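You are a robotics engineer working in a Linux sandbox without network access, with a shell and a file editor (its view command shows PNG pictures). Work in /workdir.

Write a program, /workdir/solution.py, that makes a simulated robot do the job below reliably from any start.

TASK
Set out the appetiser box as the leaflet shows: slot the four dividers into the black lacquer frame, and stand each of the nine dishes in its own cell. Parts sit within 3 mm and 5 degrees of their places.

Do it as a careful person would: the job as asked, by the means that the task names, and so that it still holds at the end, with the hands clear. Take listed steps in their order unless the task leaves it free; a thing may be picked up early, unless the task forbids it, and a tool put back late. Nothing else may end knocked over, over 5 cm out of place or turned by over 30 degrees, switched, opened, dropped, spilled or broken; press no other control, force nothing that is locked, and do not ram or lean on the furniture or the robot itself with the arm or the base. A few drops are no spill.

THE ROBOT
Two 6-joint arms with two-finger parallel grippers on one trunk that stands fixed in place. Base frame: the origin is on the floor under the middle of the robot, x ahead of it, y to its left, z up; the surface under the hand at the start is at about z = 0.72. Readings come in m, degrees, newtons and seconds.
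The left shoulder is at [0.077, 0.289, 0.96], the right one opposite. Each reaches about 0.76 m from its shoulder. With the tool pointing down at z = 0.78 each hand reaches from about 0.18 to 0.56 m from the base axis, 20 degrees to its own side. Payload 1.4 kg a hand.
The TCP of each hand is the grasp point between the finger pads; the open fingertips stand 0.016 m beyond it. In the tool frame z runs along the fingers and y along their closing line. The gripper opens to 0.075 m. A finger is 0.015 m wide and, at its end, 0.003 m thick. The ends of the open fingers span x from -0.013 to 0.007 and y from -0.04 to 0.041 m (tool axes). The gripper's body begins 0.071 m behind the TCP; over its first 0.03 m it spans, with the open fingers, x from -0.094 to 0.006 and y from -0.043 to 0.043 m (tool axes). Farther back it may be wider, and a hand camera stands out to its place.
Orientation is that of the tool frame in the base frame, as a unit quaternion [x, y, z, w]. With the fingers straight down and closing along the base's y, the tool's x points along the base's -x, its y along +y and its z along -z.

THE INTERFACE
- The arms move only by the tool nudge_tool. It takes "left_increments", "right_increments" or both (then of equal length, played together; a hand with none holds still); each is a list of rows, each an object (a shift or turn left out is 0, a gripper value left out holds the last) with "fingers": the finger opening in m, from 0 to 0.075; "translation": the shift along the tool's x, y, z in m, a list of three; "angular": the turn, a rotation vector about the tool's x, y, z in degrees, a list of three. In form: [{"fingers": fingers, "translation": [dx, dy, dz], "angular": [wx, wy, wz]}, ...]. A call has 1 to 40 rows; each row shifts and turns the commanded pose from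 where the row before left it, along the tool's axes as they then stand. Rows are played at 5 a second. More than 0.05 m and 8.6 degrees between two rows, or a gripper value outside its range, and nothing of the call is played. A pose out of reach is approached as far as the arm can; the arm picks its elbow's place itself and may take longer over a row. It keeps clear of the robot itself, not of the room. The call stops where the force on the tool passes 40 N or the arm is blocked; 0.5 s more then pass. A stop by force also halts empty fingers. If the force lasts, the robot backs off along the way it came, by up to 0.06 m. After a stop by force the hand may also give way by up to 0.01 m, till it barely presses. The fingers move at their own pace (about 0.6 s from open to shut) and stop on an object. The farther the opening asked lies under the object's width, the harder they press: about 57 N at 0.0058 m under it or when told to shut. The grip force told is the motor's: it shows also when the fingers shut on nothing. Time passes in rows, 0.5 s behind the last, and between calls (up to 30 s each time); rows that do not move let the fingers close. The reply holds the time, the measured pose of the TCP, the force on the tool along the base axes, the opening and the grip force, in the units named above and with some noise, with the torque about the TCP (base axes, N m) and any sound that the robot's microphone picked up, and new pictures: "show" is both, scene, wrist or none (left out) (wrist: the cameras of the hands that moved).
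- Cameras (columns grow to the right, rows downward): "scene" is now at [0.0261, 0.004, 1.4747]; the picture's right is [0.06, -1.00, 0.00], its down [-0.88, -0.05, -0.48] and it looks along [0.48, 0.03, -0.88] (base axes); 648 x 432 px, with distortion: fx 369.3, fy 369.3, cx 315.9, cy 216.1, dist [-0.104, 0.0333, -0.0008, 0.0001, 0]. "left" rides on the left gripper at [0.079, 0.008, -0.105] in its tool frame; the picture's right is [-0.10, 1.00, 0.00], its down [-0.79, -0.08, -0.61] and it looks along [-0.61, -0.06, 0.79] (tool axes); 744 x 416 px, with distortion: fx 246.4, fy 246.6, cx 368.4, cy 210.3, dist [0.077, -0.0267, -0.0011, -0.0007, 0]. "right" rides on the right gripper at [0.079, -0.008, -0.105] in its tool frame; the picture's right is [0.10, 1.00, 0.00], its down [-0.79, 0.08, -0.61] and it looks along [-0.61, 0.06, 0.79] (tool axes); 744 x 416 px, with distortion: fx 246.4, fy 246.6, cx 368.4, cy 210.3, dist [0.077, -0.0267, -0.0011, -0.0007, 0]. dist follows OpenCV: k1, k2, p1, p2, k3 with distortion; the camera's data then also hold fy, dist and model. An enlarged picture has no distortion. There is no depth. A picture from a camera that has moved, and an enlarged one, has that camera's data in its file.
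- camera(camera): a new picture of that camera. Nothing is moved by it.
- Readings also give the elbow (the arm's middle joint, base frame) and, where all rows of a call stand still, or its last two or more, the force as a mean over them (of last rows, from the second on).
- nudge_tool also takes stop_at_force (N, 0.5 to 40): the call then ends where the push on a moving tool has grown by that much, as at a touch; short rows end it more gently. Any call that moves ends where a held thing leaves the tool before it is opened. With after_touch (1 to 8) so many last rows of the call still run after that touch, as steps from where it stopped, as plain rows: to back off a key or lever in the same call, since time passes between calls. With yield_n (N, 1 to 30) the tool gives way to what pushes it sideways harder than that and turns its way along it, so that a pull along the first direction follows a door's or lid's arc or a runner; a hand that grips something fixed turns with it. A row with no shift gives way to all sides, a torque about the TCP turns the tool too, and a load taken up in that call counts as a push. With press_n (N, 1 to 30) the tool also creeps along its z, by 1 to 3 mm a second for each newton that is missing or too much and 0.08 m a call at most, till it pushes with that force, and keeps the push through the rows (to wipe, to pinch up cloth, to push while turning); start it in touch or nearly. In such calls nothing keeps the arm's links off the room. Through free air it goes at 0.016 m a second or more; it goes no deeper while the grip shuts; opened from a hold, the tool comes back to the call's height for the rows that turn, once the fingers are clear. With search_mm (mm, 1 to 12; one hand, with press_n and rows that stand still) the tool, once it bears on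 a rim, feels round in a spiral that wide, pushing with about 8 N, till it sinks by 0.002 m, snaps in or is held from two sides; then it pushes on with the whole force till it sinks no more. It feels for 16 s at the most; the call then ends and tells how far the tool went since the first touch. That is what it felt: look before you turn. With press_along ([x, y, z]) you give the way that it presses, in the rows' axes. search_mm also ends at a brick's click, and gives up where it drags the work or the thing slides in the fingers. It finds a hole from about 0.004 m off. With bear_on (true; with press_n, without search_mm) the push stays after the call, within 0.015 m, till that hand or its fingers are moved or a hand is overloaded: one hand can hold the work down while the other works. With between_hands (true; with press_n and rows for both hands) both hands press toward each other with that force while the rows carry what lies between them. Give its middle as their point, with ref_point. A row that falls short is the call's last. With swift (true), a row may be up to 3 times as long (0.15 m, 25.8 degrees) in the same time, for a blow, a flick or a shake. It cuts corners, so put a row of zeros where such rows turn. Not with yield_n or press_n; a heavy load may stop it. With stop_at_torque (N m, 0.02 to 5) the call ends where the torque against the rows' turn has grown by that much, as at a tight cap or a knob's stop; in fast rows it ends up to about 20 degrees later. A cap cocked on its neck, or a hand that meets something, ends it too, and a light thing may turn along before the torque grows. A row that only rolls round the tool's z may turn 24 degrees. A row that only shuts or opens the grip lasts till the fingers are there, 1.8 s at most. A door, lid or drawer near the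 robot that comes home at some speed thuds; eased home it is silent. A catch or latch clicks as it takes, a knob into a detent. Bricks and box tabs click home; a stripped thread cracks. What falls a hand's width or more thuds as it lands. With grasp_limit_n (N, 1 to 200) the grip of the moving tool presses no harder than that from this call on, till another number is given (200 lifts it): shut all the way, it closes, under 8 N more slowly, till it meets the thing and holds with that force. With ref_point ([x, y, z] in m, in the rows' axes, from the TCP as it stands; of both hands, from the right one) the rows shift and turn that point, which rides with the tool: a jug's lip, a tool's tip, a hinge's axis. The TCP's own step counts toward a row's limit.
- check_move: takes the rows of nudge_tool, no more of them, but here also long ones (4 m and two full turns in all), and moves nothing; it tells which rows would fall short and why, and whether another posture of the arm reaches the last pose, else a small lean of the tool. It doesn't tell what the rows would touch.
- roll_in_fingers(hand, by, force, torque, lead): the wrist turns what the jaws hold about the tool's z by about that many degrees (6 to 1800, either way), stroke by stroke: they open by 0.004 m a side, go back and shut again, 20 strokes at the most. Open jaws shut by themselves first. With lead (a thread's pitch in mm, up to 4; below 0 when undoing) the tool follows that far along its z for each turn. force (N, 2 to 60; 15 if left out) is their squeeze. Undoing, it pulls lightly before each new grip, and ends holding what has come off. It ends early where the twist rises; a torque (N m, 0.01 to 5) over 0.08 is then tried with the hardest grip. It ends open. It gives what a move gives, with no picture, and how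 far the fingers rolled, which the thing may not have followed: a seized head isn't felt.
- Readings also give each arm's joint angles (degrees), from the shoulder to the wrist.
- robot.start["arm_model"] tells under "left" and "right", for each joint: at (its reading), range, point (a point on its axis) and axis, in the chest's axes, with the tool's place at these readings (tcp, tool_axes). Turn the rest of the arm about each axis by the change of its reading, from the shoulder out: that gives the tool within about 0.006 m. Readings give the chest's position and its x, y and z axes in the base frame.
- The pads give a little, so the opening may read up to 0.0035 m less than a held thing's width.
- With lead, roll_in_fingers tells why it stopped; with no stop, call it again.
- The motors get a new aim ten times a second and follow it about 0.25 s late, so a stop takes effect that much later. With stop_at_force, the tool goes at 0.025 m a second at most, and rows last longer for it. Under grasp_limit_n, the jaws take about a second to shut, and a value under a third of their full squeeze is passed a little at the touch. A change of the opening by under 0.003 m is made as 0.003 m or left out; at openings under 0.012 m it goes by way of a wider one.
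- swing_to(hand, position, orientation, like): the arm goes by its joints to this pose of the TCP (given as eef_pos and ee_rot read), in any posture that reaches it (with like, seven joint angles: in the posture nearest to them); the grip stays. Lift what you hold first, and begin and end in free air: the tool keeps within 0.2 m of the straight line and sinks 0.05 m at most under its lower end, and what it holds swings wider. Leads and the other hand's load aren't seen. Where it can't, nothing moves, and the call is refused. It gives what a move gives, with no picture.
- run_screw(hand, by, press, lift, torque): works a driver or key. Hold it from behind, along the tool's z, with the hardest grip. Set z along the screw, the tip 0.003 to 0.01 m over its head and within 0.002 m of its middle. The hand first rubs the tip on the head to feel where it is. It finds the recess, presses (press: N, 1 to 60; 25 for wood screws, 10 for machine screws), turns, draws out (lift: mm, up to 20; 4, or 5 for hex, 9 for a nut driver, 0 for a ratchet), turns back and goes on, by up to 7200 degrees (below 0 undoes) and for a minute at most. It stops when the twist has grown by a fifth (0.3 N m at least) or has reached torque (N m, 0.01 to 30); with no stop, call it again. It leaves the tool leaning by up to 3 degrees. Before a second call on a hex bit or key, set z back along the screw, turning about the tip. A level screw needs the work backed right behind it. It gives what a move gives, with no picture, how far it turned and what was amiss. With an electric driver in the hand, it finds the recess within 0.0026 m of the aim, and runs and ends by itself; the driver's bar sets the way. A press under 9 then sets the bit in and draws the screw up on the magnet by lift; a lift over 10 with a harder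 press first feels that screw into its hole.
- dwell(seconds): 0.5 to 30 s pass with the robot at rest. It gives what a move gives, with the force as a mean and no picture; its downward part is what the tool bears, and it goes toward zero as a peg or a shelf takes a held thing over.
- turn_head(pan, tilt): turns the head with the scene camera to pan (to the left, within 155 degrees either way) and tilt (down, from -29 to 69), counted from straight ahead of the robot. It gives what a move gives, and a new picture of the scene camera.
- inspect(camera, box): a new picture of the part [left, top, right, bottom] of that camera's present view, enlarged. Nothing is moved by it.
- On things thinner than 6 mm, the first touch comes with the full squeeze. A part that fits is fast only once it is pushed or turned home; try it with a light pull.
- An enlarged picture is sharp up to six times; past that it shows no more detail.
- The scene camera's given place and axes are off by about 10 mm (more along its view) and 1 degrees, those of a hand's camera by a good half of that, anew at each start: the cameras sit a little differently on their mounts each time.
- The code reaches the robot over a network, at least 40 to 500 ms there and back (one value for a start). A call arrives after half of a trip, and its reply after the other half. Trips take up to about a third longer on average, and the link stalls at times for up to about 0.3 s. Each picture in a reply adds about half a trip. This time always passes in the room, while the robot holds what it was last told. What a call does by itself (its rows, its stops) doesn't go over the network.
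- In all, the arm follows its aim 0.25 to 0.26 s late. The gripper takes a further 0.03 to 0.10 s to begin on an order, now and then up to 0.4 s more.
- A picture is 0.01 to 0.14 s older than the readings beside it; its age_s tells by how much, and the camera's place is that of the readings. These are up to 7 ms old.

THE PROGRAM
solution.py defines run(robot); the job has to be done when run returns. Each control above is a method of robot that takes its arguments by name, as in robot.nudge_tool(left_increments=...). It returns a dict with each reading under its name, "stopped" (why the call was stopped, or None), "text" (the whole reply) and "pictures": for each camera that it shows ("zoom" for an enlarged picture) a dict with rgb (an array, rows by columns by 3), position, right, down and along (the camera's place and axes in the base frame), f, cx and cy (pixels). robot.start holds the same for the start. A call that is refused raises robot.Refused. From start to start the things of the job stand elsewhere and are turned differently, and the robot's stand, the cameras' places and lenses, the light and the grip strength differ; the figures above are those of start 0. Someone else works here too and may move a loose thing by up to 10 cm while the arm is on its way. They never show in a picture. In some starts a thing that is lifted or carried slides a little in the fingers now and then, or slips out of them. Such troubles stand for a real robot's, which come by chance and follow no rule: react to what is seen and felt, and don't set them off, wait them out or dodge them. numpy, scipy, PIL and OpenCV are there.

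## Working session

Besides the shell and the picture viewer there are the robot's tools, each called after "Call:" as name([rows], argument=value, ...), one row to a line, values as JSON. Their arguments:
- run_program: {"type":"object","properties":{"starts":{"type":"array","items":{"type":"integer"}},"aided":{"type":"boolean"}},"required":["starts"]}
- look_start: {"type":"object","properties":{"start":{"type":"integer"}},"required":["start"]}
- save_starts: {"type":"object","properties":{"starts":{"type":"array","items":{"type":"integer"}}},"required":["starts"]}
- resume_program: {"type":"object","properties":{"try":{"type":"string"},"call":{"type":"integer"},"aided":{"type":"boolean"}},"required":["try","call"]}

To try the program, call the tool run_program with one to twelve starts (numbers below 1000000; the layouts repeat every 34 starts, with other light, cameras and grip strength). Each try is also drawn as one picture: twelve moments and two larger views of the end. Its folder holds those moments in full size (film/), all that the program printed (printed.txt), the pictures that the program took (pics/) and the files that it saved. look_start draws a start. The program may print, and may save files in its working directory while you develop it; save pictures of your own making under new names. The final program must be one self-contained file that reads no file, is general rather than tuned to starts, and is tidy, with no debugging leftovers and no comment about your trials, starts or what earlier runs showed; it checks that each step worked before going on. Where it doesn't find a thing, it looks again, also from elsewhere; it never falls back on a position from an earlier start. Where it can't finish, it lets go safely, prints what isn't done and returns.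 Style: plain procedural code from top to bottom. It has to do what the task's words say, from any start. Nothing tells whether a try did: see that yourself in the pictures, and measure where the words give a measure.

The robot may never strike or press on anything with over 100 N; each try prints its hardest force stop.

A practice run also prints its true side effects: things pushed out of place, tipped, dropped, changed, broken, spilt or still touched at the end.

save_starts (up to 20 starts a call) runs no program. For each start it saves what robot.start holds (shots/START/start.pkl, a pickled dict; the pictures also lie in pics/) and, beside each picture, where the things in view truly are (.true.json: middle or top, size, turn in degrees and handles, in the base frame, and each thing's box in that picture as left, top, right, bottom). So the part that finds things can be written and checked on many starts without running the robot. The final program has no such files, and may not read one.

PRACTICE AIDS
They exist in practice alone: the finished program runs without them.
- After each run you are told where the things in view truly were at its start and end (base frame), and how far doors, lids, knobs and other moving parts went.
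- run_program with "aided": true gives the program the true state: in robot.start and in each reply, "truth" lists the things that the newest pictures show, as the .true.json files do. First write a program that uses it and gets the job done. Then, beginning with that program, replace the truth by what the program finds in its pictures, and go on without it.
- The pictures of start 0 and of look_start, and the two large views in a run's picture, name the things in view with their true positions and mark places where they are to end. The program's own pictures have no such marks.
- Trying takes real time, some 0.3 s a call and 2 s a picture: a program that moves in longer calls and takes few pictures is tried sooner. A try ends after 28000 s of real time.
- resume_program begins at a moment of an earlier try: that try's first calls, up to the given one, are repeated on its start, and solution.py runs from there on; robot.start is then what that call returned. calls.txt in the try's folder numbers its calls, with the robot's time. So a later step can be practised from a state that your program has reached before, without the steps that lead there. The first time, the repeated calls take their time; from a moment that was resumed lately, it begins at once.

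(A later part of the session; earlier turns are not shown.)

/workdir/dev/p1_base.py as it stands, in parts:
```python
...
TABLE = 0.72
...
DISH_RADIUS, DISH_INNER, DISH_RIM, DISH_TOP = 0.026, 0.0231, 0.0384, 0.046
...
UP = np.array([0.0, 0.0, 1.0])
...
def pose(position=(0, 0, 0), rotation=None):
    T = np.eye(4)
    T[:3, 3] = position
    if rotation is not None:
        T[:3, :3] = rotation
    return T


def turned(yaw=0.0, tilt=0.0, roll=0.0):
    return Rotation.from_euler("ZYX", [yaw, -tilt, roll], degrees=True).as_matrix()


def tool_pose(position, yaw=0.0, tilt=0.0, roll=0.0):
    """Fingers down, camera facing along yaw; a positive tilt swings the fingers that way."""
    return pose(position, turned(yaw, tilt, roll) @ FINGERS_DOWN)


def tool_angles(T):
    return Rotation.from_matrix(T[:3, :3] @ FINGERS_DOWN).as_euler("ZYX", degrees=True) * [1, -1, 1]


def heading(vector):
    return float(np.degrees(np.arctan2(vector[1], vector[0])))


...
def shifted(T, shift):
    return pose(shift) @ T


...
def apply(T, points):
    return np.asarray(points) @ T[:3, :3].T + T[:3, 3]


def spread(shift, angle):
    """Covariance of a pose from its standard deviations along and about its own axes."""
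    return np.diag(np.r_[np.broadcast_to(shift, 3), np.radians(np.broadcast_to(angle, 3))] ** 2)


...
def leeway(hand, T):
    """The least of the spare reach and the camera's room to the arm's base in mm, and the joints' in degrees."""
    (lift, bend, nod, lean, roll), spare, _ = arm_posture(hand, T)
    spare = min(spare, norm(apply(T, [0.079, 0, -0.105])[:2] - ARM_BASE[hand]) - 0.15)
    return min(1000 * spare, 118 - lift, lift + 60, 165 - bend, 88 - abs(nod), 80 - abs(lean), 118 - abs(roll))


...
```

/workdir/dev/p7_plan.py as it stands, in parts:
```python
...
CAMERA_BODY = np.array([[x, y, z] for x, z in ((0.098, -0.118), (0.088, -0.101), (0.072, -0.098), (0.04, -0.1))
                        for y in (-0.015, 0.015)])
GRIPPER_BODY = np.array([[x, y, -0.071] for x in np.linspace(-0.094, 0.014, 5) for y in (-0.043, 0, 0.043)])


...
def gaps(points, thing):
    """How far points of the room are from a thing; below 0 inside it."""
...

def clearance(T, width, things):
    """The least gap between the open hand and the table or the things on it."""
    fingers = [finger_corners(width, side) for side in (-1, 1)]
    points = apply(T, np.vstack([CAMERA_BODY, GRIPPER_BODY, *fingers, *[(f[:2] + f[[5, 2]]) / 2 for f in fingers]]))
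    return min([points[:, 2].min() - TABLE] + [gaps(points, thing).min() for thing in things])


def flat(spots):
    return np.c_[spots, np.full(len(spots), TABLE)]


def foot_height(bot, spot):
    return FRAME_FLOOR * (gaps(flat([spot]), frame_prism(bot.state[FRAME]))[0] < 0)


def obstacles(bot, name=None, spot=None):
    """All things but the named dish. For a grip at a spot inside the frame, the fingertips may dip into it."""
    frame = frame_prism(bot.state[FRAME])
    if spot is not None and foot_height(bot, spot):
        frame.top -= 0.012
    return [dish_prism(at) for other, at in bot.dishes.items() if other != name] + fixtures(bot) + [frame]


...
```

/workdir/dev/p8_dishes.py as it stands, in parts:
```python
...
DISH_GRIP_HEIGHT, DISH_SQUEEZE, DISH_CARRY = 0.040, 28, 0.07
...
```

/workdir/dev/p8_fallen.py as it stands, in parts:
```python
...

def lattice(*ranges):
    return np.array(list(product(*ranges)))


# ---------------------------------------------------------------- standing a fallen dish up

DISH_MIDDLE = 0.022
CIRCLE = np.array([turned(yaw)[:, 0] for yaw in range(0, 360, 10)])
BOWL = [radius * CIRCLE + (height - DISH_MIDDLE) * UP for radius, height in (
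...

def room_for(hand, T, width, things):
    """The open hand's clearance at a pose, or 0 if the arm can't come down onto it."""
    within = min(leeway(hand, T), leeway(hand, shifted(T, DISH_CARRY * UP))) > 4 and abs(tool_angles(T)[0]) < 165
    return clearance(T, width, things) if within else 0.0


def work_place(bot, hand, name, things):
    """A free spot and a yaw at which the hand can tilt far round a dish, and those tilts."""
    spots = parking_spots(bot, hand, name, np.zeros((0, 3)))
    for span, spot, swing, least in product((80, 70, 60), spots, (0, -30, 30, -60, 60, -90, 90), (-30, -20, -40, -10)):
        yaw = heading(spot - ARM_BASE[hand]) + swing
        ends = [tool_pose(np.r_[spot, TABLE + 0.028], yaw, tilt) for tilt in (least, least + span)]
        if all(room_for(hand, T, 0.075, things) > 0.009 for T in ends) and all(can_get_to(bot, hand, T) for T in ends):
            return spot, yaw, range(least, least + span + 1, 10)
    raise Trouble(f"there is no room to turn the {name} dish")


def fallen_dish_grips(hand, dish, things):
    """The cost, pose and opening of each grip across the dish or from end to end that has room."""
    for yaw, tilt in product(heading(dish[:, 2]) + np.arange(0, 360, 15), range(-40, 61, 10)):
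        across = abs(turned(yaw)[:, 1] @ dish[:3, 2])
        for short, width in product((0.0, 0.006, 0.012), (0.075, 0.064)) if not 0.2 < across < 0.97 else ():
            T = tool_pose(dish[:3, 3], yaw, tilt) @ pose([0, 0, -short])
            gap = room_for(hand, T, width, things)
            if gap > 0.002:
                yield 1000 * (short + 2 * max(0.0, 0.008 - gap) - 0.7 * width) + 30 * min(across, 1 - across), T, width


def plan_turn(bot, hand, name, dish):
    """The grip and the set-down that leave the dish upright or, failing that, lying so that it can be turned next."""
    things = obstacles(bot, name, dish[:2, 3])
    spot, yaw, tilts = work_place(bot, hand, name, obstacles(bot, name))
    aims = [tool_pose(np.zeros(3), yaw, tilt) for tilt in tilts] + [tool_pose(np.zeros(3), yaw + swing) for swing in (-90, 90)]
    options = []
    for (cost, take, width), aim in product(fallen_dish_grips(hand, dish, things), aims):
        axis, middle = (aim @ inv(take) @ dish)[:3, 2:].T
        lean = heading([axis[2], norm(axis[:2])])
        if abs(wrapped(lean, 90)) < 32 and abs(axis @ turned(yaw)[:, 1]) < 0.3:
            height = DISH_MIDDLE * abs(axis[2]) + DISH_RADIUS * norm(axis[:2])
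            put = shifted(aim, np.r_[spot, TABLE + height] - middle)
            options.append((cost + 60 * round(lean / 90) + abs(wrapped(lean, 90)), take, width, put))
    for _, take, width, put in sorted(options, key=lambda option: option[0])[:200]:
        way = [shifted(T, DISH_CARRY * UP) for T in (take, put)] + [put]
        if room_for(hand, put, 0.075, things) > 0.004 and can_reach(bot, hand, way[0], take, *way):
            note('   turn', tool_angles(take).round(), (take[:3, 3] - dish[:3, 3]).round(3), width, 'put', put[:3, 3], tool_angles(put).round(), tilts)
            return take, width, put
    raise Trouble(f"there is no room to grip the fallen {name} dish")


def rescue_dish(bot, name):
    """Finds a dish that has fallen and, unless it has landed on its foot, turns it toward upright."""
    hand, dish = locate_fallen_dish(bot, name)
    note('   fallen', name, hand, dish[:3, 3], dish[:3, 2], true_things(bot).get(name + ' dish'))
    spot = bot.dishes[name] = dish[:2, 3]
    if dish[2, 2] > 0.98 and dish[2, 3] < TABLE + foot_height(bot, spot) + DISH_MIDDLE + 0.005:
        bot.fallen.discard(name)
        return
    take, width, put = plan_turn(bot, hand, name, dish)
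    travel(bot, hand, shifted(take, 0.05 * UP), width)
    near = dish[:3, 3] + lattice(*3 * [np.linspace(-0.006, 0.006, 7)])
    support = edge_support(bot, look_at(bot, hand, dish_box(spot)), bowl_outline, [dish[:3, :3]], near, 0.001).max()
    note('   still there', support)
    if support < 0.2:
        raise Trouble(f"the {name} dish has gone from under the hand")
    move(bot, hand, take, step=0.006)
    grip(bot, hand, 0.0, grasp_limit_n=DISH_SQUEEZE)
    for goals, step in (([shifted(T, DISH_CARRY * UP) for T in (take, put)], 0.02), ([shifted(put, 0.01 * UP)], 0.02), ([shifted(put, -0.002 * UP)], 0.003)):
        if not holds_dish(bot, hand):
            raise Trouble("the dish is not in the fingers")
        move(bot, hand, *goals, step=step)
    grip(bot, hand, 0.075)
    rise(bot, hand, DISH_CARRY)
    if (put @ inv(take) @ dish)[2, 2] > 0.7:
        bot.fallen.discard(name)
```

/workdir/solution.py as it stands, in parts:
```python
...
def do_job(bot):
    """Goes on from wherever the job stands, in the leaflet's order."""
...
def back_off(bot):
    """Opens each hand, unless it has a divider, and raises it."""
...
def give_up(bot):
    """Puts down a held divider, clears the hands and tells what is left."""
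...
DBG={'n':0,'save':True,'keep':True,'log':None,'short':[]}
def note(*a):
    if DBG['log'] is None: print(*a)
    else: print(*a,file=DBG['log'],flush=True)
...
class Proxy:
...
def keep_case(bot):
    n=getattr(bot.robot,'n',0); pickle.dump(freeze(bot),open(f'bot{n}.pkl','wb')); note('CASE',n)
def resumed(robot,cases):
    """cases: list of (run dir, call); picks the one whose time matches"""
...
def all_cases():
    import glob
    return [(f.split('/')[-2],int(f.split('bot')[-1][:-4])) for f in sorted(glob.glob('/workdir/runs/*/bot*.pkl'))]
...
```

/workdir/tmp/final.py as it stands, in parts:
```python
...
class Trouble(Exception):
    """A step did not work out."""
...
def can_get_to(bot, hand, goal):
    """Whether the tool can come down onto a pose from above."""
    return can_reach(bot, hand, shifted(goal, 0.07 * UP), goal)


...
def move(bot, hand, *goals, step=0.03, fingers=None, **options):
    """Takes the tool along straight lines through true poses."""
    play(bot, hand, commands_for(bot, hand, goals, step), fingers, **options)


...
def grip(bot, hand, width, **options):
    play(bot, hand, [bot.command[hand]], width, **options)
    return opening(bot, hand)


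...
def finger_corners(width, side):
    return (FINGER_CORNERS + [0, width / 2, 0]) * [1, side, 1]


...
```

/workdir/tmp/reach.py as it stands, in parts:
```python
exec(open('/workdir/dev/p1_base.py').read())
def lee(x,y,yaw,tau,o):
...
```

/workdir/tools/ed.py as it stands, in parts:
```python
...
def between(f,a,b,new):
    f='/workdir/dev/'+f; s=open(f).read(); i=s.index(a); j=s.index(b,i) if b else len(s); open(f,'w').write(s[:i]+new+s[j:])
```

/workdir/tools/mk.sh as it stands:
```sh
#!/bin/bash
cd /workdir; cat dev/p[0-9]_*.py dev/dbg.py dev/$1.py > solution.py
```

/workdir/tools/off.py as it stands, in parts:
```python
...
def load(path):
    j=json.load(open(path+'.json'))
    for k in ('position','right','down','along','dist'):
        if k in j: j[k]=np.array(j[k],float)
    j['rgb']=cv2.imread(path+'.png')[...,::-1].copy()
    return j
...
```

```bash
cd /workdir && cp -r dev dev_ctx9 && python3 - <<'E'
import sys; sys.path.insert(0,'tools'); from ed import *
import inspect; print(inspect.getsource(sub), inspect.getsource(between))
E
cat dev/p8_stray.py | sed -n 1,209p
```

```text
def sub(f,a,b,n=1):
    f='/workdir/dev/'+f; s=open(f).read(); assert s.count(a)>=1,(f,a); open(f,'w').write(s.replace(a,b) if n==0 else s.replace(a,b,n))
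 def between(f,a,b,new):
    f='/workdir/dev/'+f; s=open(f).read(); i=s.index(a); j=s.index(b,i) if b else len(s); open(f,'w').write(s[:i]+new+s[j:])



# ---------------------------------------------------------------- picking a fallen divider up

BAR_MIDDLE = pose([BAR_HALF, 0, BAR_HEIGHT / 2])
BAR_BOX = np.array([BAR_HALF, BAR_THICK / 2, BAR_HEIGHT / 2])
STRAY_TINTS = {"red": [BAR_TINT["red"]], "pale": [BAR_TINT["pale"], (-3.0, -1.0, 3.8)]}


def frame_strip(bot, turn, offset, half):
    """A wall or a seated divider, as a thing on the table."""
    middle = apply(on_table(bot.state[FRAME]), offset * turned(turn)[:, 1])
    return prism(np.r_[middle[:2], bot.state[FRAME][2] + np.radians(turn)], (FRAME_HALF, half), top=FRAME_TOP)


def find_stray_bars(bot, colour, least):
    """The x, y and turn of up to three strips that have newly taken on a divider's colour, the clearest first.

    A pale one is yellower than the table, less red than the cork and much lighter than the frame.
    """
    change, now = changes(bot, 0.015)
    (lighter, redder, yellower), was_bare = np.moveaxis(change, 2, 0), is_bare(now - change)
    gain = redder if colour == "red" else np.max([1.5 * yellower * was_bare, np.minimum(lighter, -2 * redder - 0.1), lighter - 0.6], 0)
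    for _, turn, offset in bot.seated:
        gain *= gaps(flat(GRID.reshape(-1, 2)), frame_strip(bot, turn, offset, 0.012)).reshape(gain.shape) > 0
    turns, places = np.arange(-90, 90, 2), []
    scores = np.array([strip_means(np.tanh(gain / 0.25), turn, 2 * BAR_HALF, 0.008, [(0, 0)])[0] for turn in turns])
    for spot in zip(*peaks(scores.max(0), least, 0.03)):
        if all(abs(apply(inv(on_table(place)), np.r_[GRID[spot], 0])[1]) > 0.035 for place in places):
            places.append(np.r_[GRID[spot], np.radians(turns[scores[:, spot[0], spot[1]].argmax()])])
            note('   strip', places[-1], scores.max(0)[spot])
    return places[:3]


def plain_bar(eye, tint):
    """The silhouette of a divider about its middle, and that of the lit face that is turned to the eye."""
    face = np.sign(eye) * BAR_BOX * np.eye(3)[1 + np.abs(eye[1:]).argmax()]
    return np.vstack([box_outline(-BAR_BOX + lift.clip(0), BAR_BOX + lift.clip(None, 0), eye, 0.008, tint)
                      for lift in (0 * face, 1.8 * face)])


def ends_and_notches(eye, colour, tint):
    """The edges that run across a divider about its middle: those of its ends and of its two notches."""
    edges = box_outline(-BAR_BOX, BAR_BOX, eye, 0.008, tint)
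    side, face = (1 if colour == "red" else -1) * BAR_BOX[2], np.sign(eye[1])
    for x, way in product((-GROOVE, GROOVE), (-1, 1)):
        x += way * BAR_THICK / 2
        ends = np.array([[x, face * BAR_BOX[1] * np.sign(way * (eye[0] - x)), z] for z in (0, side)])
        edges = np.vstack([edges, edge(*ends[::int(way * face * np.sign(side))], 5, tint)])
    return edges[np.abs(edges[:, 3]) < 0.5]


def fit_stray_bar(bot, views, colour, tint, place):
    """The support for and the pose of the middle of a divider that lies anyhow."""
    rotations = [turned(np.degrees(place[2]) + yaw, tilt, roll)
                 for yaw, tilt, roll in product(range(-6, 7, 2), range(-14, 15, 2), (-22, 0, 22, 90))]
    centres = apply(on_table(place), lattice((0,), np.linspace(-0.042, 0.042, 29), np.linspace(0.002, 0.044, 15)))
    support, bar = find_pose(bot, views, lambda eye: plain_bar(eye, tint), rotations, centres, (3, 0.7, 0.7))
    flips, centres = [bar[:3, :3], bar[:3, :3] @ turned(roll=180)], apply(bar, lattice(np.arange(-0.07, 0.07, 0.001), (0,), (0,)))
    across = np.array([edge_support(bot, view, lambda eye: ends_and_notches(eye, colour, tint), flips, centres, 0.001) for view in views])
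    across = (0.1 * across + maximum_filter1d(across, 7)).mean(0)
    flip, centre = np.unravel_index(across.argmax(), across.shape)
    note('   across', across.max(1))
    return support, pose(centres[centre], flips[flip])


def is_loose_bar(bot, middle):
    """Whether a fitted divider is neither sunk into the table nor one of those that are in."""
    seats = [seat_pose(bot.state, slot) @ BAR_MIDDLE for slot in bot.seated]
    return (apply(middle, box_corners(-BAR_BOX, BAR_BOX))[:, 2].min() > TABLE - 0.005
            and all(np.abs(apply(inv(seat) @ middle, [BAR_BOX * [end, 0, 0] for end in (-1, 1)])[:, 1:]).max() > 0.01 for seat in seats))


def locate_stray_bar(bot, colour):
    """The hand that is nearer to a divider that has left its slot and the pose of its middle, or twice None."""
    least, found = 0.35, (None, None)
    for place in find_stray_bars(bot, colour, 0.45 if bot.bar_tries == 1 else 0.3):
        hand, views = nearer_hand(place[:2]), []
        for T in viewpoints(bot, hand, place[:2], 0.16, 65):
            travel(bot, hand, T, 0.075)
            views.append(look_at(bot, hand, apply(on_table(place), box_corners([-0.125, -0.025, 0], [0.125, 0.025, 0.05]))))
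        keep_views(bot, views, place)
        for tint in STRAY_TINTS[colour] if len(views) > 1 else ():
            support, middle = fit_stray_bar(bot, views, colour, tint, place)
            note('   stray', support, middle[:3, 3], tool_angles(middle @ pose(rotation=FINGERS_DOWN)), is_loose_bar(bot, middle))
            if support > least and is_loose_bar(bot, middle):
                least, found = support, (hand, middle)
        if least > 0.42:
            break
        park(bot, hand)
    return found


def things_round_bar(bot, middle):
    """All things but the stray divider, the frame as its floor, walls and dividers."""
    bot.bars = {colour: [at for at in places if norm(at[:2] - middle[:2, 3]) > 0.03] for colour, places in bot.bars.items()}
    walls = [frame_strip(bot, 90 * quarter, FRAME_HALF - 0.0045, 0.0045) for quarter in range(4)]
    dividers = [frame_strip(bot, turn, offset, BAR_THICK / 2) for _, turn, offset in bot.seated]
    return obstacles(bot)[:-1] + walls + dividers + [prism(bot.state[FRAME], (FRAME_HALF, FRAME_HALF), top=FRAME_FLOOR)]


def unrolled(T):
    return pose(T[:3, 3], turned(heading(T[:, 0]), np.degrees(np.arcsin(T[2, 0]))))


def take_standing_bar(bot, hand, middle):
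    """Grips a divider that stands or leans on its edge, by either end."""
    top = unrolled(middle @ pose(BAR_BOX * UP * np.sign(middle[2, 2])))
    bars = [top @ pose(rotation=turned(yaw)) @ pose([-BAR_HALF, 0, -BAR_HEIGHT]) for yaw in (0, 180)]
    things = things_round_bar(bot, middle)
    for bar, width, along in product(bars, (0.036, 0.022), (0.0, -0.012, 0.012, 0.024)):
        take = bar @ pose([along, 0, 0]) @ BAR_GRIP
        if room_for(hand, shifted(take, 0.004 * UP), width, things) > 0 and can_get_to(bot, hand, take):
            travel(bot, hand, shifted(take, 0.04 * UP), width)
            move(bot, hand, take, step=0.005, stop_at_force=12)
            return lift_bar(bot, hand, bar)
    raise Trouble("there is no room to grip the fallen divider")


def plan_handover(giver, grasp):
    """The best pose of a divider that is held by its edges for the other hand to take it by its faces, or None."""
    taker, side, options = OTHER[giver], SIDE[giver], []
    for x, y, yaw, roll in product((0.3, 0.33, 0.36), (-0.08, -0.04, 0, 0.04), range(-15, 61, 15), (35, 45, 55)):
        bar = pose([x, y * side, TABLE + 0.11], turned(yaw * side, 0, roll * side))
        give, take = bar @ inv(grasp), bar @ BAR_GRIP
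        room = min(leeway(hand, T @ pose([0, 0, -back])) for hand, T in ((giver, give), (taker, take)) for back in (0, 0.05))
        if room > 6 and give[2, 2] < -0.4:
            options.append((min(room, 25) - abs(roll - 45) / 3 - abs(yaw) / 10, bar))
    return max(options, key=lambda option: option[0], default=(0, None))[1]


def plan_edge_grip(bot, hand, middle):
    """The hand's pose and opening for a divider that lies flat, the divider's pose in it, and that for the handover."""
    level, things, options = unrolled(middle), things_round_bar(bot, middle), []
    top_side = np.sign(middle[:3, 2] @ level[:3, 1])
    for end, along, turn, tilt, width in product((0, 180), (0, 0.02, 0.045, 0.07, 0.09), (0, 180), (0, 15, 30), (0.04, 0.03)):
        bar = level @ pose(rotation=turned(end, 0, -90 * top_side * np.cos(np.radians(end)))) @ inv(BAR_MIDDLE)
        take = level @ pose(rotation=turned(end)) @ tool_pose([along, 0, 0], turn, tilt) @ pose([0, 0, -0.0165])
        low, high = (room_for(hand, shifted(take, height * UP), width, things) for height in (0.004, 0.012))
        if low > 0:
            options.append((tilt / 3 + 100 * abs(along - 0.02) - 1200 * width - 2000 * min(high, 0.014), take, width, inv(take) @ bar))
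    for _, take, width, grasp in sorted(options, key=lambda option: option[0]):
        meeting = plan_handover(hand, grasp)
        if meeting is not None and can_reach(bot, hand, shifted(take, 0.05 * UP), take, shifted(take, 0.07 * UP), meeting @ inv(grasp)):
            note('   edge grip', take[:3, 3], tool_angles(take).round(), width, 'meet', meeting[:3, 3], tool_angles(meeting @ inv(grasp)).round(), tool_angles(meeting @ BAR_GRIP).round())
            return take, width, grasp, meeting
    raise Trouble("there is no room to grip the fallen divider")


def holds_bar_edges(bot, hand):
    return 0.015 < opening(bot, hand) < 0.026


def hand_over(bot, giver, colour, meeting):
    """The other hand closes in by eye and takes the divider by its faces."""
    taker = OTHER[giver]
    carry(bot, giver, meeting)
    travel(bot, taker, meeting @ BAR_GRIP @ pose([0, 0, -0.06]), 0.03)
    for back in (0.03, 0.0, -0.003):
        seen = holds_bar_edges(bot, giver) and see_held_bar(bot, giver, [look(bot, taker), look(bot, taker, TOE_BOX[taker])], colour)
        note('   meet', mm(untwist(inv(held_now(bot, giver) @ BAR_GRIP) @ tool_now(bot, taker)) * [1, 1, 1, 57.3, 57.3, 57.3]), mm(bot.state[HELD] * [1, 1, 1, 57.3, 57.3, 57.3]))
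        if not seen:
            raise Trouble(f"the {colour} divider is not between the hands")
        move(bot, taker, held_now(bot, giver) @ BAR_GRIP @ pose([0, 0, -back]), step=0.008)
    close_on_bar(bot, taker, held_now(bot, giver))
    grip(bot, giver, 0.045)
    move(bot, giver, tool_now(bot, giver) @ pose([0, 0, -0.05]), step=0.01)
    park(bot, giver)
    check_bar_held(bot)


def take_flat_bar(bot, hand, colour, middle):
    """Picks a divider up by its edges and hands it over. After a setback it goes back where it lay."""
    take, width, grasp, meeting = plan_edge_grip(bot, hand, middle)
    travel(bot, hand, shifted(take, 0.04 * UP), width)
    move(bot, hand, shifted(take, 0.006 * UP), step=0.005, stop_at_force=12)
    for depth in (0.006, 0.011, 0.016):
        move(bot, hand, shifted(take, -depth * UP), step=0.003)
        sunk = (take - tool_now(bot, hand))[2, 3]
        note('   sunk', depth, sunk, bot.reply[hand + '_ft_force'])
        if sunk < depth - 0.004:
            break
    take, bot.grasp = shifted(take, -sunk * UP), shifted(grasp, -sunk / 2 * UP)
    assume(bot, HELD, 0.0, [0.005, 0.0005, 0.007, 0.05, 0.05, 0.01])
    move(bot, hand, take)
    grip(bot, hand, 0.0, grasp_limit_n=200)
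    if not holds_bar_edges(bot, hand):
        raise Trouble(f"the fingers did not close on the {colour} divider")
    try:
        move(bot, hand, shifted(take, 0.012 * UP), shifted(take, 0.08 * UP), step=0.01)
        hand_over(bot, hand, colour, meeting)
    except Trouble:
        if holds_bar_edges(bot, hand):
            bot.bar_hand = None
            grip(bot, OTHER[hand], 0.03)
            park(bot, OTHER[hand])
            travel(bot, hand, shifted(take, 0.003 * UP))
        raise


def rescue_bar(bot, colour):
    """Gets a divider that has fallen into one hand, unless it has dropped back into its slot."""
    hand, middle = locate_stray_bar(bot, colour)
    if hand is not None:
        bot.bar_tries += 1
        if abs(middle[2, 2]) > 0.7:
            take_standing_bar(bot, hand, middle)
        else:
            take_flat_bar(bot, hand, colour, middle)
```

```bash
cd /workdir && python3 - <<'E'
import sys; sys.path.insert(0,'tools'); from ed import *
sub('p7_plan.py',"""GRIPPER_BODY = np.array([[x, y, -0.071] for x in np.linspace(-0.094, 0.014, 5) for y in (-0.043, 0, 0.043)])
""","""GRIPPER_BODY = lattice(np.linspace(-0.094, 0.014, 7), np.linspace(-0.043, 0.043, 6), (-0.071, -0.101))
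""")
between('p7_plan.py','def clearance(','def flat(','''def clearance(T, width, things, spare=0.0):
    """The least gap between the open hand and the table or the things on it, with some to spare round its body."""
    fingers = [finger_corners(width, side) for side in (-1, 1)]
    body = np.vstack([CAMERA_BODY, GRIPPER_BODY])
    points = apply(T, np.vstack([body, *fingers, *[(f[:2] + f[[5, 2]]) / 2 for f in fingers]]))
    spares = spare * (np.arange(len(points)) < len(body))
    return min([points[:, 2].min() - TABLE] + [(gaps(points, thing) - spares).min() for thing in things])


''')
sub('p8_fallen.py','''def lattice(*ranges):
    return np.array(list(product(*ranges)))


''','')
sub('p1_base.py','''def spread(shift''','''def lattice(*ranges):
    return np.array(list(product(*ranges)))


def spread(shift''')
between('p8_fallen.py','def room_for(','def work_place(','''def room_for(hand, T, width, things, spare=0.0):
    """The open hand's clearance at a pose, or 0 if the arm can't come down onto it."""
    within = min(leeway(hand, T), leeway(hand, shifted(T, DISH_CARRY * UP))) > 4 and abs(tool_angles(T)[0]) < 165
    return clearance(T, width, things, spare) if within else 0.0


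''')
sub('p8_fallen.py','''        if all(room_for(hand, T, 0.075, things) > 0.009 for T in ends) and all(can_get_to(bot, hand, T) for T in ends):
''','''        free = all(room_for(hand, T, 0.075, things, BODY_SPARE) > 0.009 for T in ends)
        if free and all(can_get_to(bot, hand, T) for T in ends):
''')
sub('p8_fallen.py','DISH_MIDDLE = 0.022\n','DISH_MIDDLE, BODY_SPARE = 0.022, 0.008\n')
between('p8_fallen.py','def fallen_dish_grips(','def plan_turn(','''def fallen_dish_grips(bot, hand, name, dish):
    """The cost, pose and opening of each grip across the dish or from end to end that has room."""
    things = obstacles(bot, name, dish[:2, 3]), obstacles(bot, name)
    widths = (0.062,) if foot_height(bot, dish[:2, 3]) else (0.075, 0.064)
    for yaw, tilt in product(heading(dish[:, 2]) + np.arange(0, 360, 15), range(-40, 61, 10)):
        endwise = abs(turned(yaw)[:, 1] @ dish[:3, 2])
        for short, width in product((0.0, 0.006, 0.012), widths) if not 0.2 < endwise < 0.97 else ():
            T = tool_pose(dish[:3, 3], yaw, tilt) @ pose([0, 0, -short])
            gap = room_for(hand, T, width, things[round(endwise)], BODY_SPARE)
            if gap > 0.002:
                yield 1000 * (short + 2 * max(0, 0.008 - gap) - 0.7 * width) + 30 * min(endwise, 1 - endwise), T, width


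''')
sub('p8_fallen.py','''    things = obstacles(bot, name, dish[:2, 3])
    spot, yaw, tilts = work_place(bot, hand, name, obstacles(bot, name))
''','''    things = obstacles(bot, name)
    spot, yaw, tilts = work_place(bot, hand, name, things)
''')
sub('p8_fallen.py','fallen_dish_grips(hand, dish, things), aims','fallen_dish_grips(bot, hand, name, dish), aims')
sub('p8_fallen.py','room_for(hand, put, 0.075, things) > 0.004','room_for(hand, put, 0.075, things, BODY_SPARE) > 0.004')
sub('p8_fallen.py','''    move(bot, hand, take, step=0.006)
    grip(bot, hand, 0.0, grasp_limit_n=DISH_SQUEEZE)
''','''    put = put @ inv(take) @ pinch_dish(bot, hand, take, width)
''')
sub('p8_fallen.py','''def rescue_dish(''','''def pinch_dish(bot, hand, take, width):
    """Closes on a fallen dish, higher up each time that the fingers catch a wall or a divider too. Gives the pose."""
    for height in (0.0, 0.004, 0.008, 0.012):
        move(bot, hand, shifted(take, height * UP), step=0.006)
        if grip(bot, hand, 0.0, grasp_limit_n=DISH_SQUEEZE) < 2 * DISH_RADIUS + 0.002 or not foot_height(bot, take[:2, 3]):
            return shifted(take, height * UP)
        grip(bot, hand, width)
    raise Trouble("the fingers catch the frame together with the dish")


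def rescue_dish(''')
E
sed -n '/^def rescue_dish/,$p' dev/p8_fallen.py | tail -14
python3 - <<'E'
import pickle
for n in (223,225):
    d=pickle.load(open(f'/workdir/runs/050_start219/case{n}.pkl','rb')); print(d['bot']['reply']['time_s'])
E
sed -n '724,727p;783,790p' runs/050_start219/calls.txt
```

```text
    near = dish[:3, 3] + lattice(*3 * [np.linspace(-0.006, 0.006, 7)])
    support = edge_support(bot, look_at(bot, hand, dish_box(spot)), bowl_outline, [dish[:3, :3]], near, 0.001).max()
    note('   still there', support)
    if support < 0.2:
        raise Trouble(f"the {name} dish has gone from under the hand")
    put = put @ inv(take) @ pinch_dish(bot, hand, take, width)
    for goals, step in (([shifted(T, DISH_CARRY * UP) for T in (take, put)], 0.02), ([shifted(put, 0.01 * UP)], 0.02), ([shifted(put, -0.002 * UP)], 0.003)):
        if not holds_dish(bot, hand):
            raise Trouble("the dish is not in the fingers")
        move(bot, hand, *goals, step=step)
    grip(bot, hand, 0.075)
    rise(bot, hand, DISH_CARRY)
    if (put @ inv(take) @ dish)[2, 2] > 0.7:
        bot.fallen.discard(name)
1003.6
1106.5
724 1003.6 s nudge_tool
725 1003.8 s inspect
726 1004.1 s camera
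727 1011.5 s check_move
783 1102.1 s check_move
784 1103.2 s nudge_tool
785 1106.5 s nudge_tool
786 1106.7 s inspect
787 1107.0 s camera
788 1114.2 s check_move
789 1114.3 s check_move
790 1114.6 s check_move
```

```bash
cd /workdir && cat > dev/e23.py <<'E'
# resume at a kept case; whole job
def run(robot):
    DBG['log']=open('log.txt','w'); proxy=Proxy(robot); bot=resumed(proxy,all_cases())
    back_off(bot)
    for _ in range(5):
        try: do_job(bot); print('done'); return
        except (Trouble,robot.Refused) as t: print('Setback',str(t)[:60]); note('PRINT',t); keep_case(bot); back_off(bot)
    give_up(bot)
E
python3 - <<'E'
import pickle
for n,c in ((223,725),(225,786)):
    d=pickle.load(open(f'/workdir/runs/050_start219/case{n}.pkl','rb')); pickle.dump(d['bot'],open(f'/workdir/runs/050_start219/bot{c}.pkl','wb'))
E
bash tools/mk.sh e23; python3 -c "import ast;ast.parse(open('solution.py').read())"
```

```text
(no output)
```

Call:
resume_program(try="050_start219", call=786, aided=true)

```text
start 219: the program ran to its end; ended at 1323 s after 171 calls; force stops 0; side effects: none; picture: runs/051_start219/film.png
truly, at the start (base frame, m): lacquer frame middle [0.521, 0.115, 0.735], turned -99.0 degrees; red divider middle [0.44, 0.448, 0.735], turned 0.0 degrees; pale divider middle [0.44, 0.396, 0.735], turned 0.0 degrees; red divider middle [0.44, 0.344, 0.735], turned 0.0 degrees; pale divider middle [0.44, 0.292, 0.735], turned 0.0 degrees; edamame dish middle [0.47, -0.178, 0.742], turned -164.0 degrees; tofu dish middle [0.582, -0.336, 0.742], turned 174.0 degrees; pumpkin dish middle [0.292, 0.119, 0.742], turned 121.0 degrees; black bean dish middle [0.45, -0.071, 0.742], turned -71.0 degrees; radish dish middle [0.316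, -0.016, 0.742], turned 138.0 degrees; roe dish middle [0.655, -0.194, 0.742], turned 147.0 degrees; omelette dish middle [0.343, -0.123, 0.742], turned 174.0 degrees; cucumber dish middle [0.673, -0.098, 0.742], turned 154.0 degrees; plum dish middle [0.393, -0.303, 0.742], turned -21.0 degrees
truly, at the end (base frame, m): lacquer frame middle [0.368, -0.003, 0.735], turned -89.0 degrees; red divider middle [0.331, -0.004, 0.739], turned -89.0 degrees; pale divider middle [0.367, 0.034, 0.739], turned 1.0 degrees; red divider middle [0.404, -0.003, 0.739], turned -89.0 degrees; pale divider middle [0.368, -0.04, 0.739], turned 1.0 degrees; edamame dish middle [0.44, 0.071, 0.75], turned -139.0 degrees; tofu dish middle [0.44, -0.002, 0.75], turned -144.0 degrees; pumpkin dish middle [0.442, -0.076, 0.75], turned 90.0 degrees; black bean dish middle [0.367, 0.07, 0.75], turned -64.0 degrees; radish dish middle [0.368, -0.003, 0.75], turned 134.0 degrees; roe dish middle [0.368, -0.076, 0.75], turned 172.0 degrees; omelette dish middle [0.292, 0.071, 0.75], turned -77.0 degrees; cucumber dish middle [0.295, -0.003, 0.75], turned 168.0 degrees; plum dish middle [0.296, -0.078, 0.75], turned 24.0 degrees; lantern leaflet middle [0.38, -0.711, 0.873], turned 0.0 degrees
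done
```

```bash
cd /workdir && cat > tools/err.py <<'E'
import sys,glob,re,numpy as np
NAMES=['edamame','tofu','pumpkin','black bean','radish','roe','omelette','cucumber','plum']
def judge(things):
    """things: list of (name, centre, yaw, tilt)"""
    f=[t for t in things if t[0]=='lacquer frame'][0]; yaw=(f[2]+45)%90-45; a=np.radians(yaw); R=np.array([[np.cos(a),-np.sin(a)],[np.sin(a),np.cos(a)]])
    loc=lambda t:(np.array(t[1])-f[1])[:2]@R
    de=[]
    for i,n in enumerate(NAMES):
        t=[t for t in things if t[0]==n+' dish']
        if not t: de.append(999); continue
        t=t[0]; de.append(1000*np.linalg.norm(np.r_[loc(t)-0.07334*np.array([1-i//3,1-i%3]),t[1][2]-0.750]))
    be=[];ba=[]
    for t in things:
        if 'divider' in t[0]:
            p=np.abs(loc(t)); red=t[0].startswith('red')
            be.append(1000*np.linalg.norm(np.r_[p-([0.03667,0] if red else [0,0.03667]),t[1][2]-0.739])); ba.append(abs((t[2]-yaw-90*red+90)%180-90))
    return f"dish max {max(de):.1f} ({NAMES[int(np.argmax(de))]}) mean {np.mean(de):.1f} | {len(be)} bars max {max(be):.1f} mm {max(ba):.0f} deg | tilt {max(t[3] for t in things if 'leaflet' not in t[0])}"
if __name__=='__main__':
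    for d in sorted(glob.glob(f'/workdir/runs/{sys.argv[1]}_*')):
        L=[l for l in open(d+'/log.txt') if l.startswith('TRUTH')]
        print(d[-3:],judge(eval(L[-1][6:])))
E
python3 tools/err.py 050; ls runs/051_start219 | grep -v -E "^(d|f|case)[0-9]"
```

```text
204 dish max 1.7 (roe) mean 1.2 | 4 bars max 1.2 mm 0 deg | tilt 0
218 dish max 2.5 (pumpkin) mean 1.6 | 4 bars max 0.7 mm 1 deg | tilt 0
219 dish max 464.2 (edamame) mean 163.0 | 4 bars max 547.3 mm 49 deg | tilt 90
220 dish max 1.9 (edamame) mean 0.9 | 4 bars max 1.3 mm 0 deg | tilt 0
221 dish max 1.7 (tofu) mean 1.0 | 4 bars max 0.9 mm 0 deg | tilt 0
222 dish max 1.4 (plum) mean 1.0 | 4 bars max 0.8 mm 1 deg | tilt 0
223 dish max 1.7 (tofu) mean 0.9 | 4 bars max 0.7 mm 0 deg | tilt 0
224 dish max 2.3 (roe) mean 1.2 | 4 bars max 0.7 mm 0 deg | tilt 0
225 dish max 2.0 (radish) mean 1.1 | 4 bars max 1.2 mm 0 deg | tilt 0
226 dish max 1.8 (roe) mean 1.2 | 4 bars max 0.5 mm 0 deg | tilt 1
227 dish max 1.9 (edamame) mean 1.2 | 4 bars max 1.1 mm 0 deg | tilt 0
228 dish max 2.2 (radish) mean 0.9 | 4 bars max 1.4 mm 1 deg | tilt 0
calls.txt
film
film.png
log.txt
pics
printed.txt
solution.py
```

Call:
resume_program(try="050_start219", call=725, aided=true)

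```text
start 219: the program ran to its end; ended at 1151 s after 131 calls; force stops 0; side effects: none; picture: runs/052_start219/film.png
truly, at the start (base frame, m): lacquer frame middle [0.521, 0.115, 0.735], turned -99.0 degrees; red divider middle [0.44, 0.448, 0.735], turned 0.0 degrees; pale divider middle [0.44, 0.396, 0.735], turned 0.0 degrees; red divider middle [0.44, 0.344, 0.735], turned 0.0 degrees; pale divider middle [0.44, 0.292, 0.735], turned 0.0 degrees; edamame dish middle [0.47, -0.178, 0.742], turned -164.0 degrees; tofu dish middle [0.582, -0.336, 0.742], turned 174.0 degrees; pumpkin dish middle [0.292, 0.119, 0.742], turned 121.0 degrees; black bean dish middle [0.45, -0.071, 0.742], turned -71.0 degrees; radish dish middle [0.316, -0.016, 0.742], turned 138.0 degrees; roe dish middle [0.655, -0.194, 0.742], turned 147.0 degrees; omelette dish middle [0.343, -0.123, 0.742], turned 174.0 degrees; cucumber dish middle [0.673, -0.098, 0.742], turned 154.0 degrees; plum dish middle [0.393, -0.303, 0.742], turned -21.0 degrees
truly, at the end (base frame, m): lacquer frame middle [0.368, -0.003, 0.735], turned -89.0 degrees; red divider middle [0.331, -0.003, 0.739], turned -89.0 degrees; pale divider middle [0.367, 0.034, 0.739], turned 1.0 degrees; red divider middle [0.404, -0.003, 0.739], turned -89.0 degrees; pale divider middle [0.367, -0.04, 0.739], turned 1.0 degrees; edamame dish middle [0.44, 0.071, 0.75], turned -139.0 degrees; tofu dish middle [0.44, -0.002, 0.75], turned -144.0 degrees; pumpkin dish middle [0.442, -0.076, 0.75], turned 90.0 degrees; black bean dish middle [0.367, 0.07, 0.75], turned -42.0 degrees; radish dish middle [0.368, -0.003, 0.75], turned 134.0 degrees; roe dish middle [0.368, -0.076, 0.75],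 turned 172.0 degrees; omelette dish middle [0.292, 0.071, 0.75], turned -77.0 degrees; cucumber dish middle [0.294, -0.005, 0.75], turned -138.0 degrees; plum dish middle [0.294, -0.077, 0.75], turned 24.0 degrees; lantern leaflet middle [0.38, -0.711, 0.873], turned 0.0 degrees
done
```

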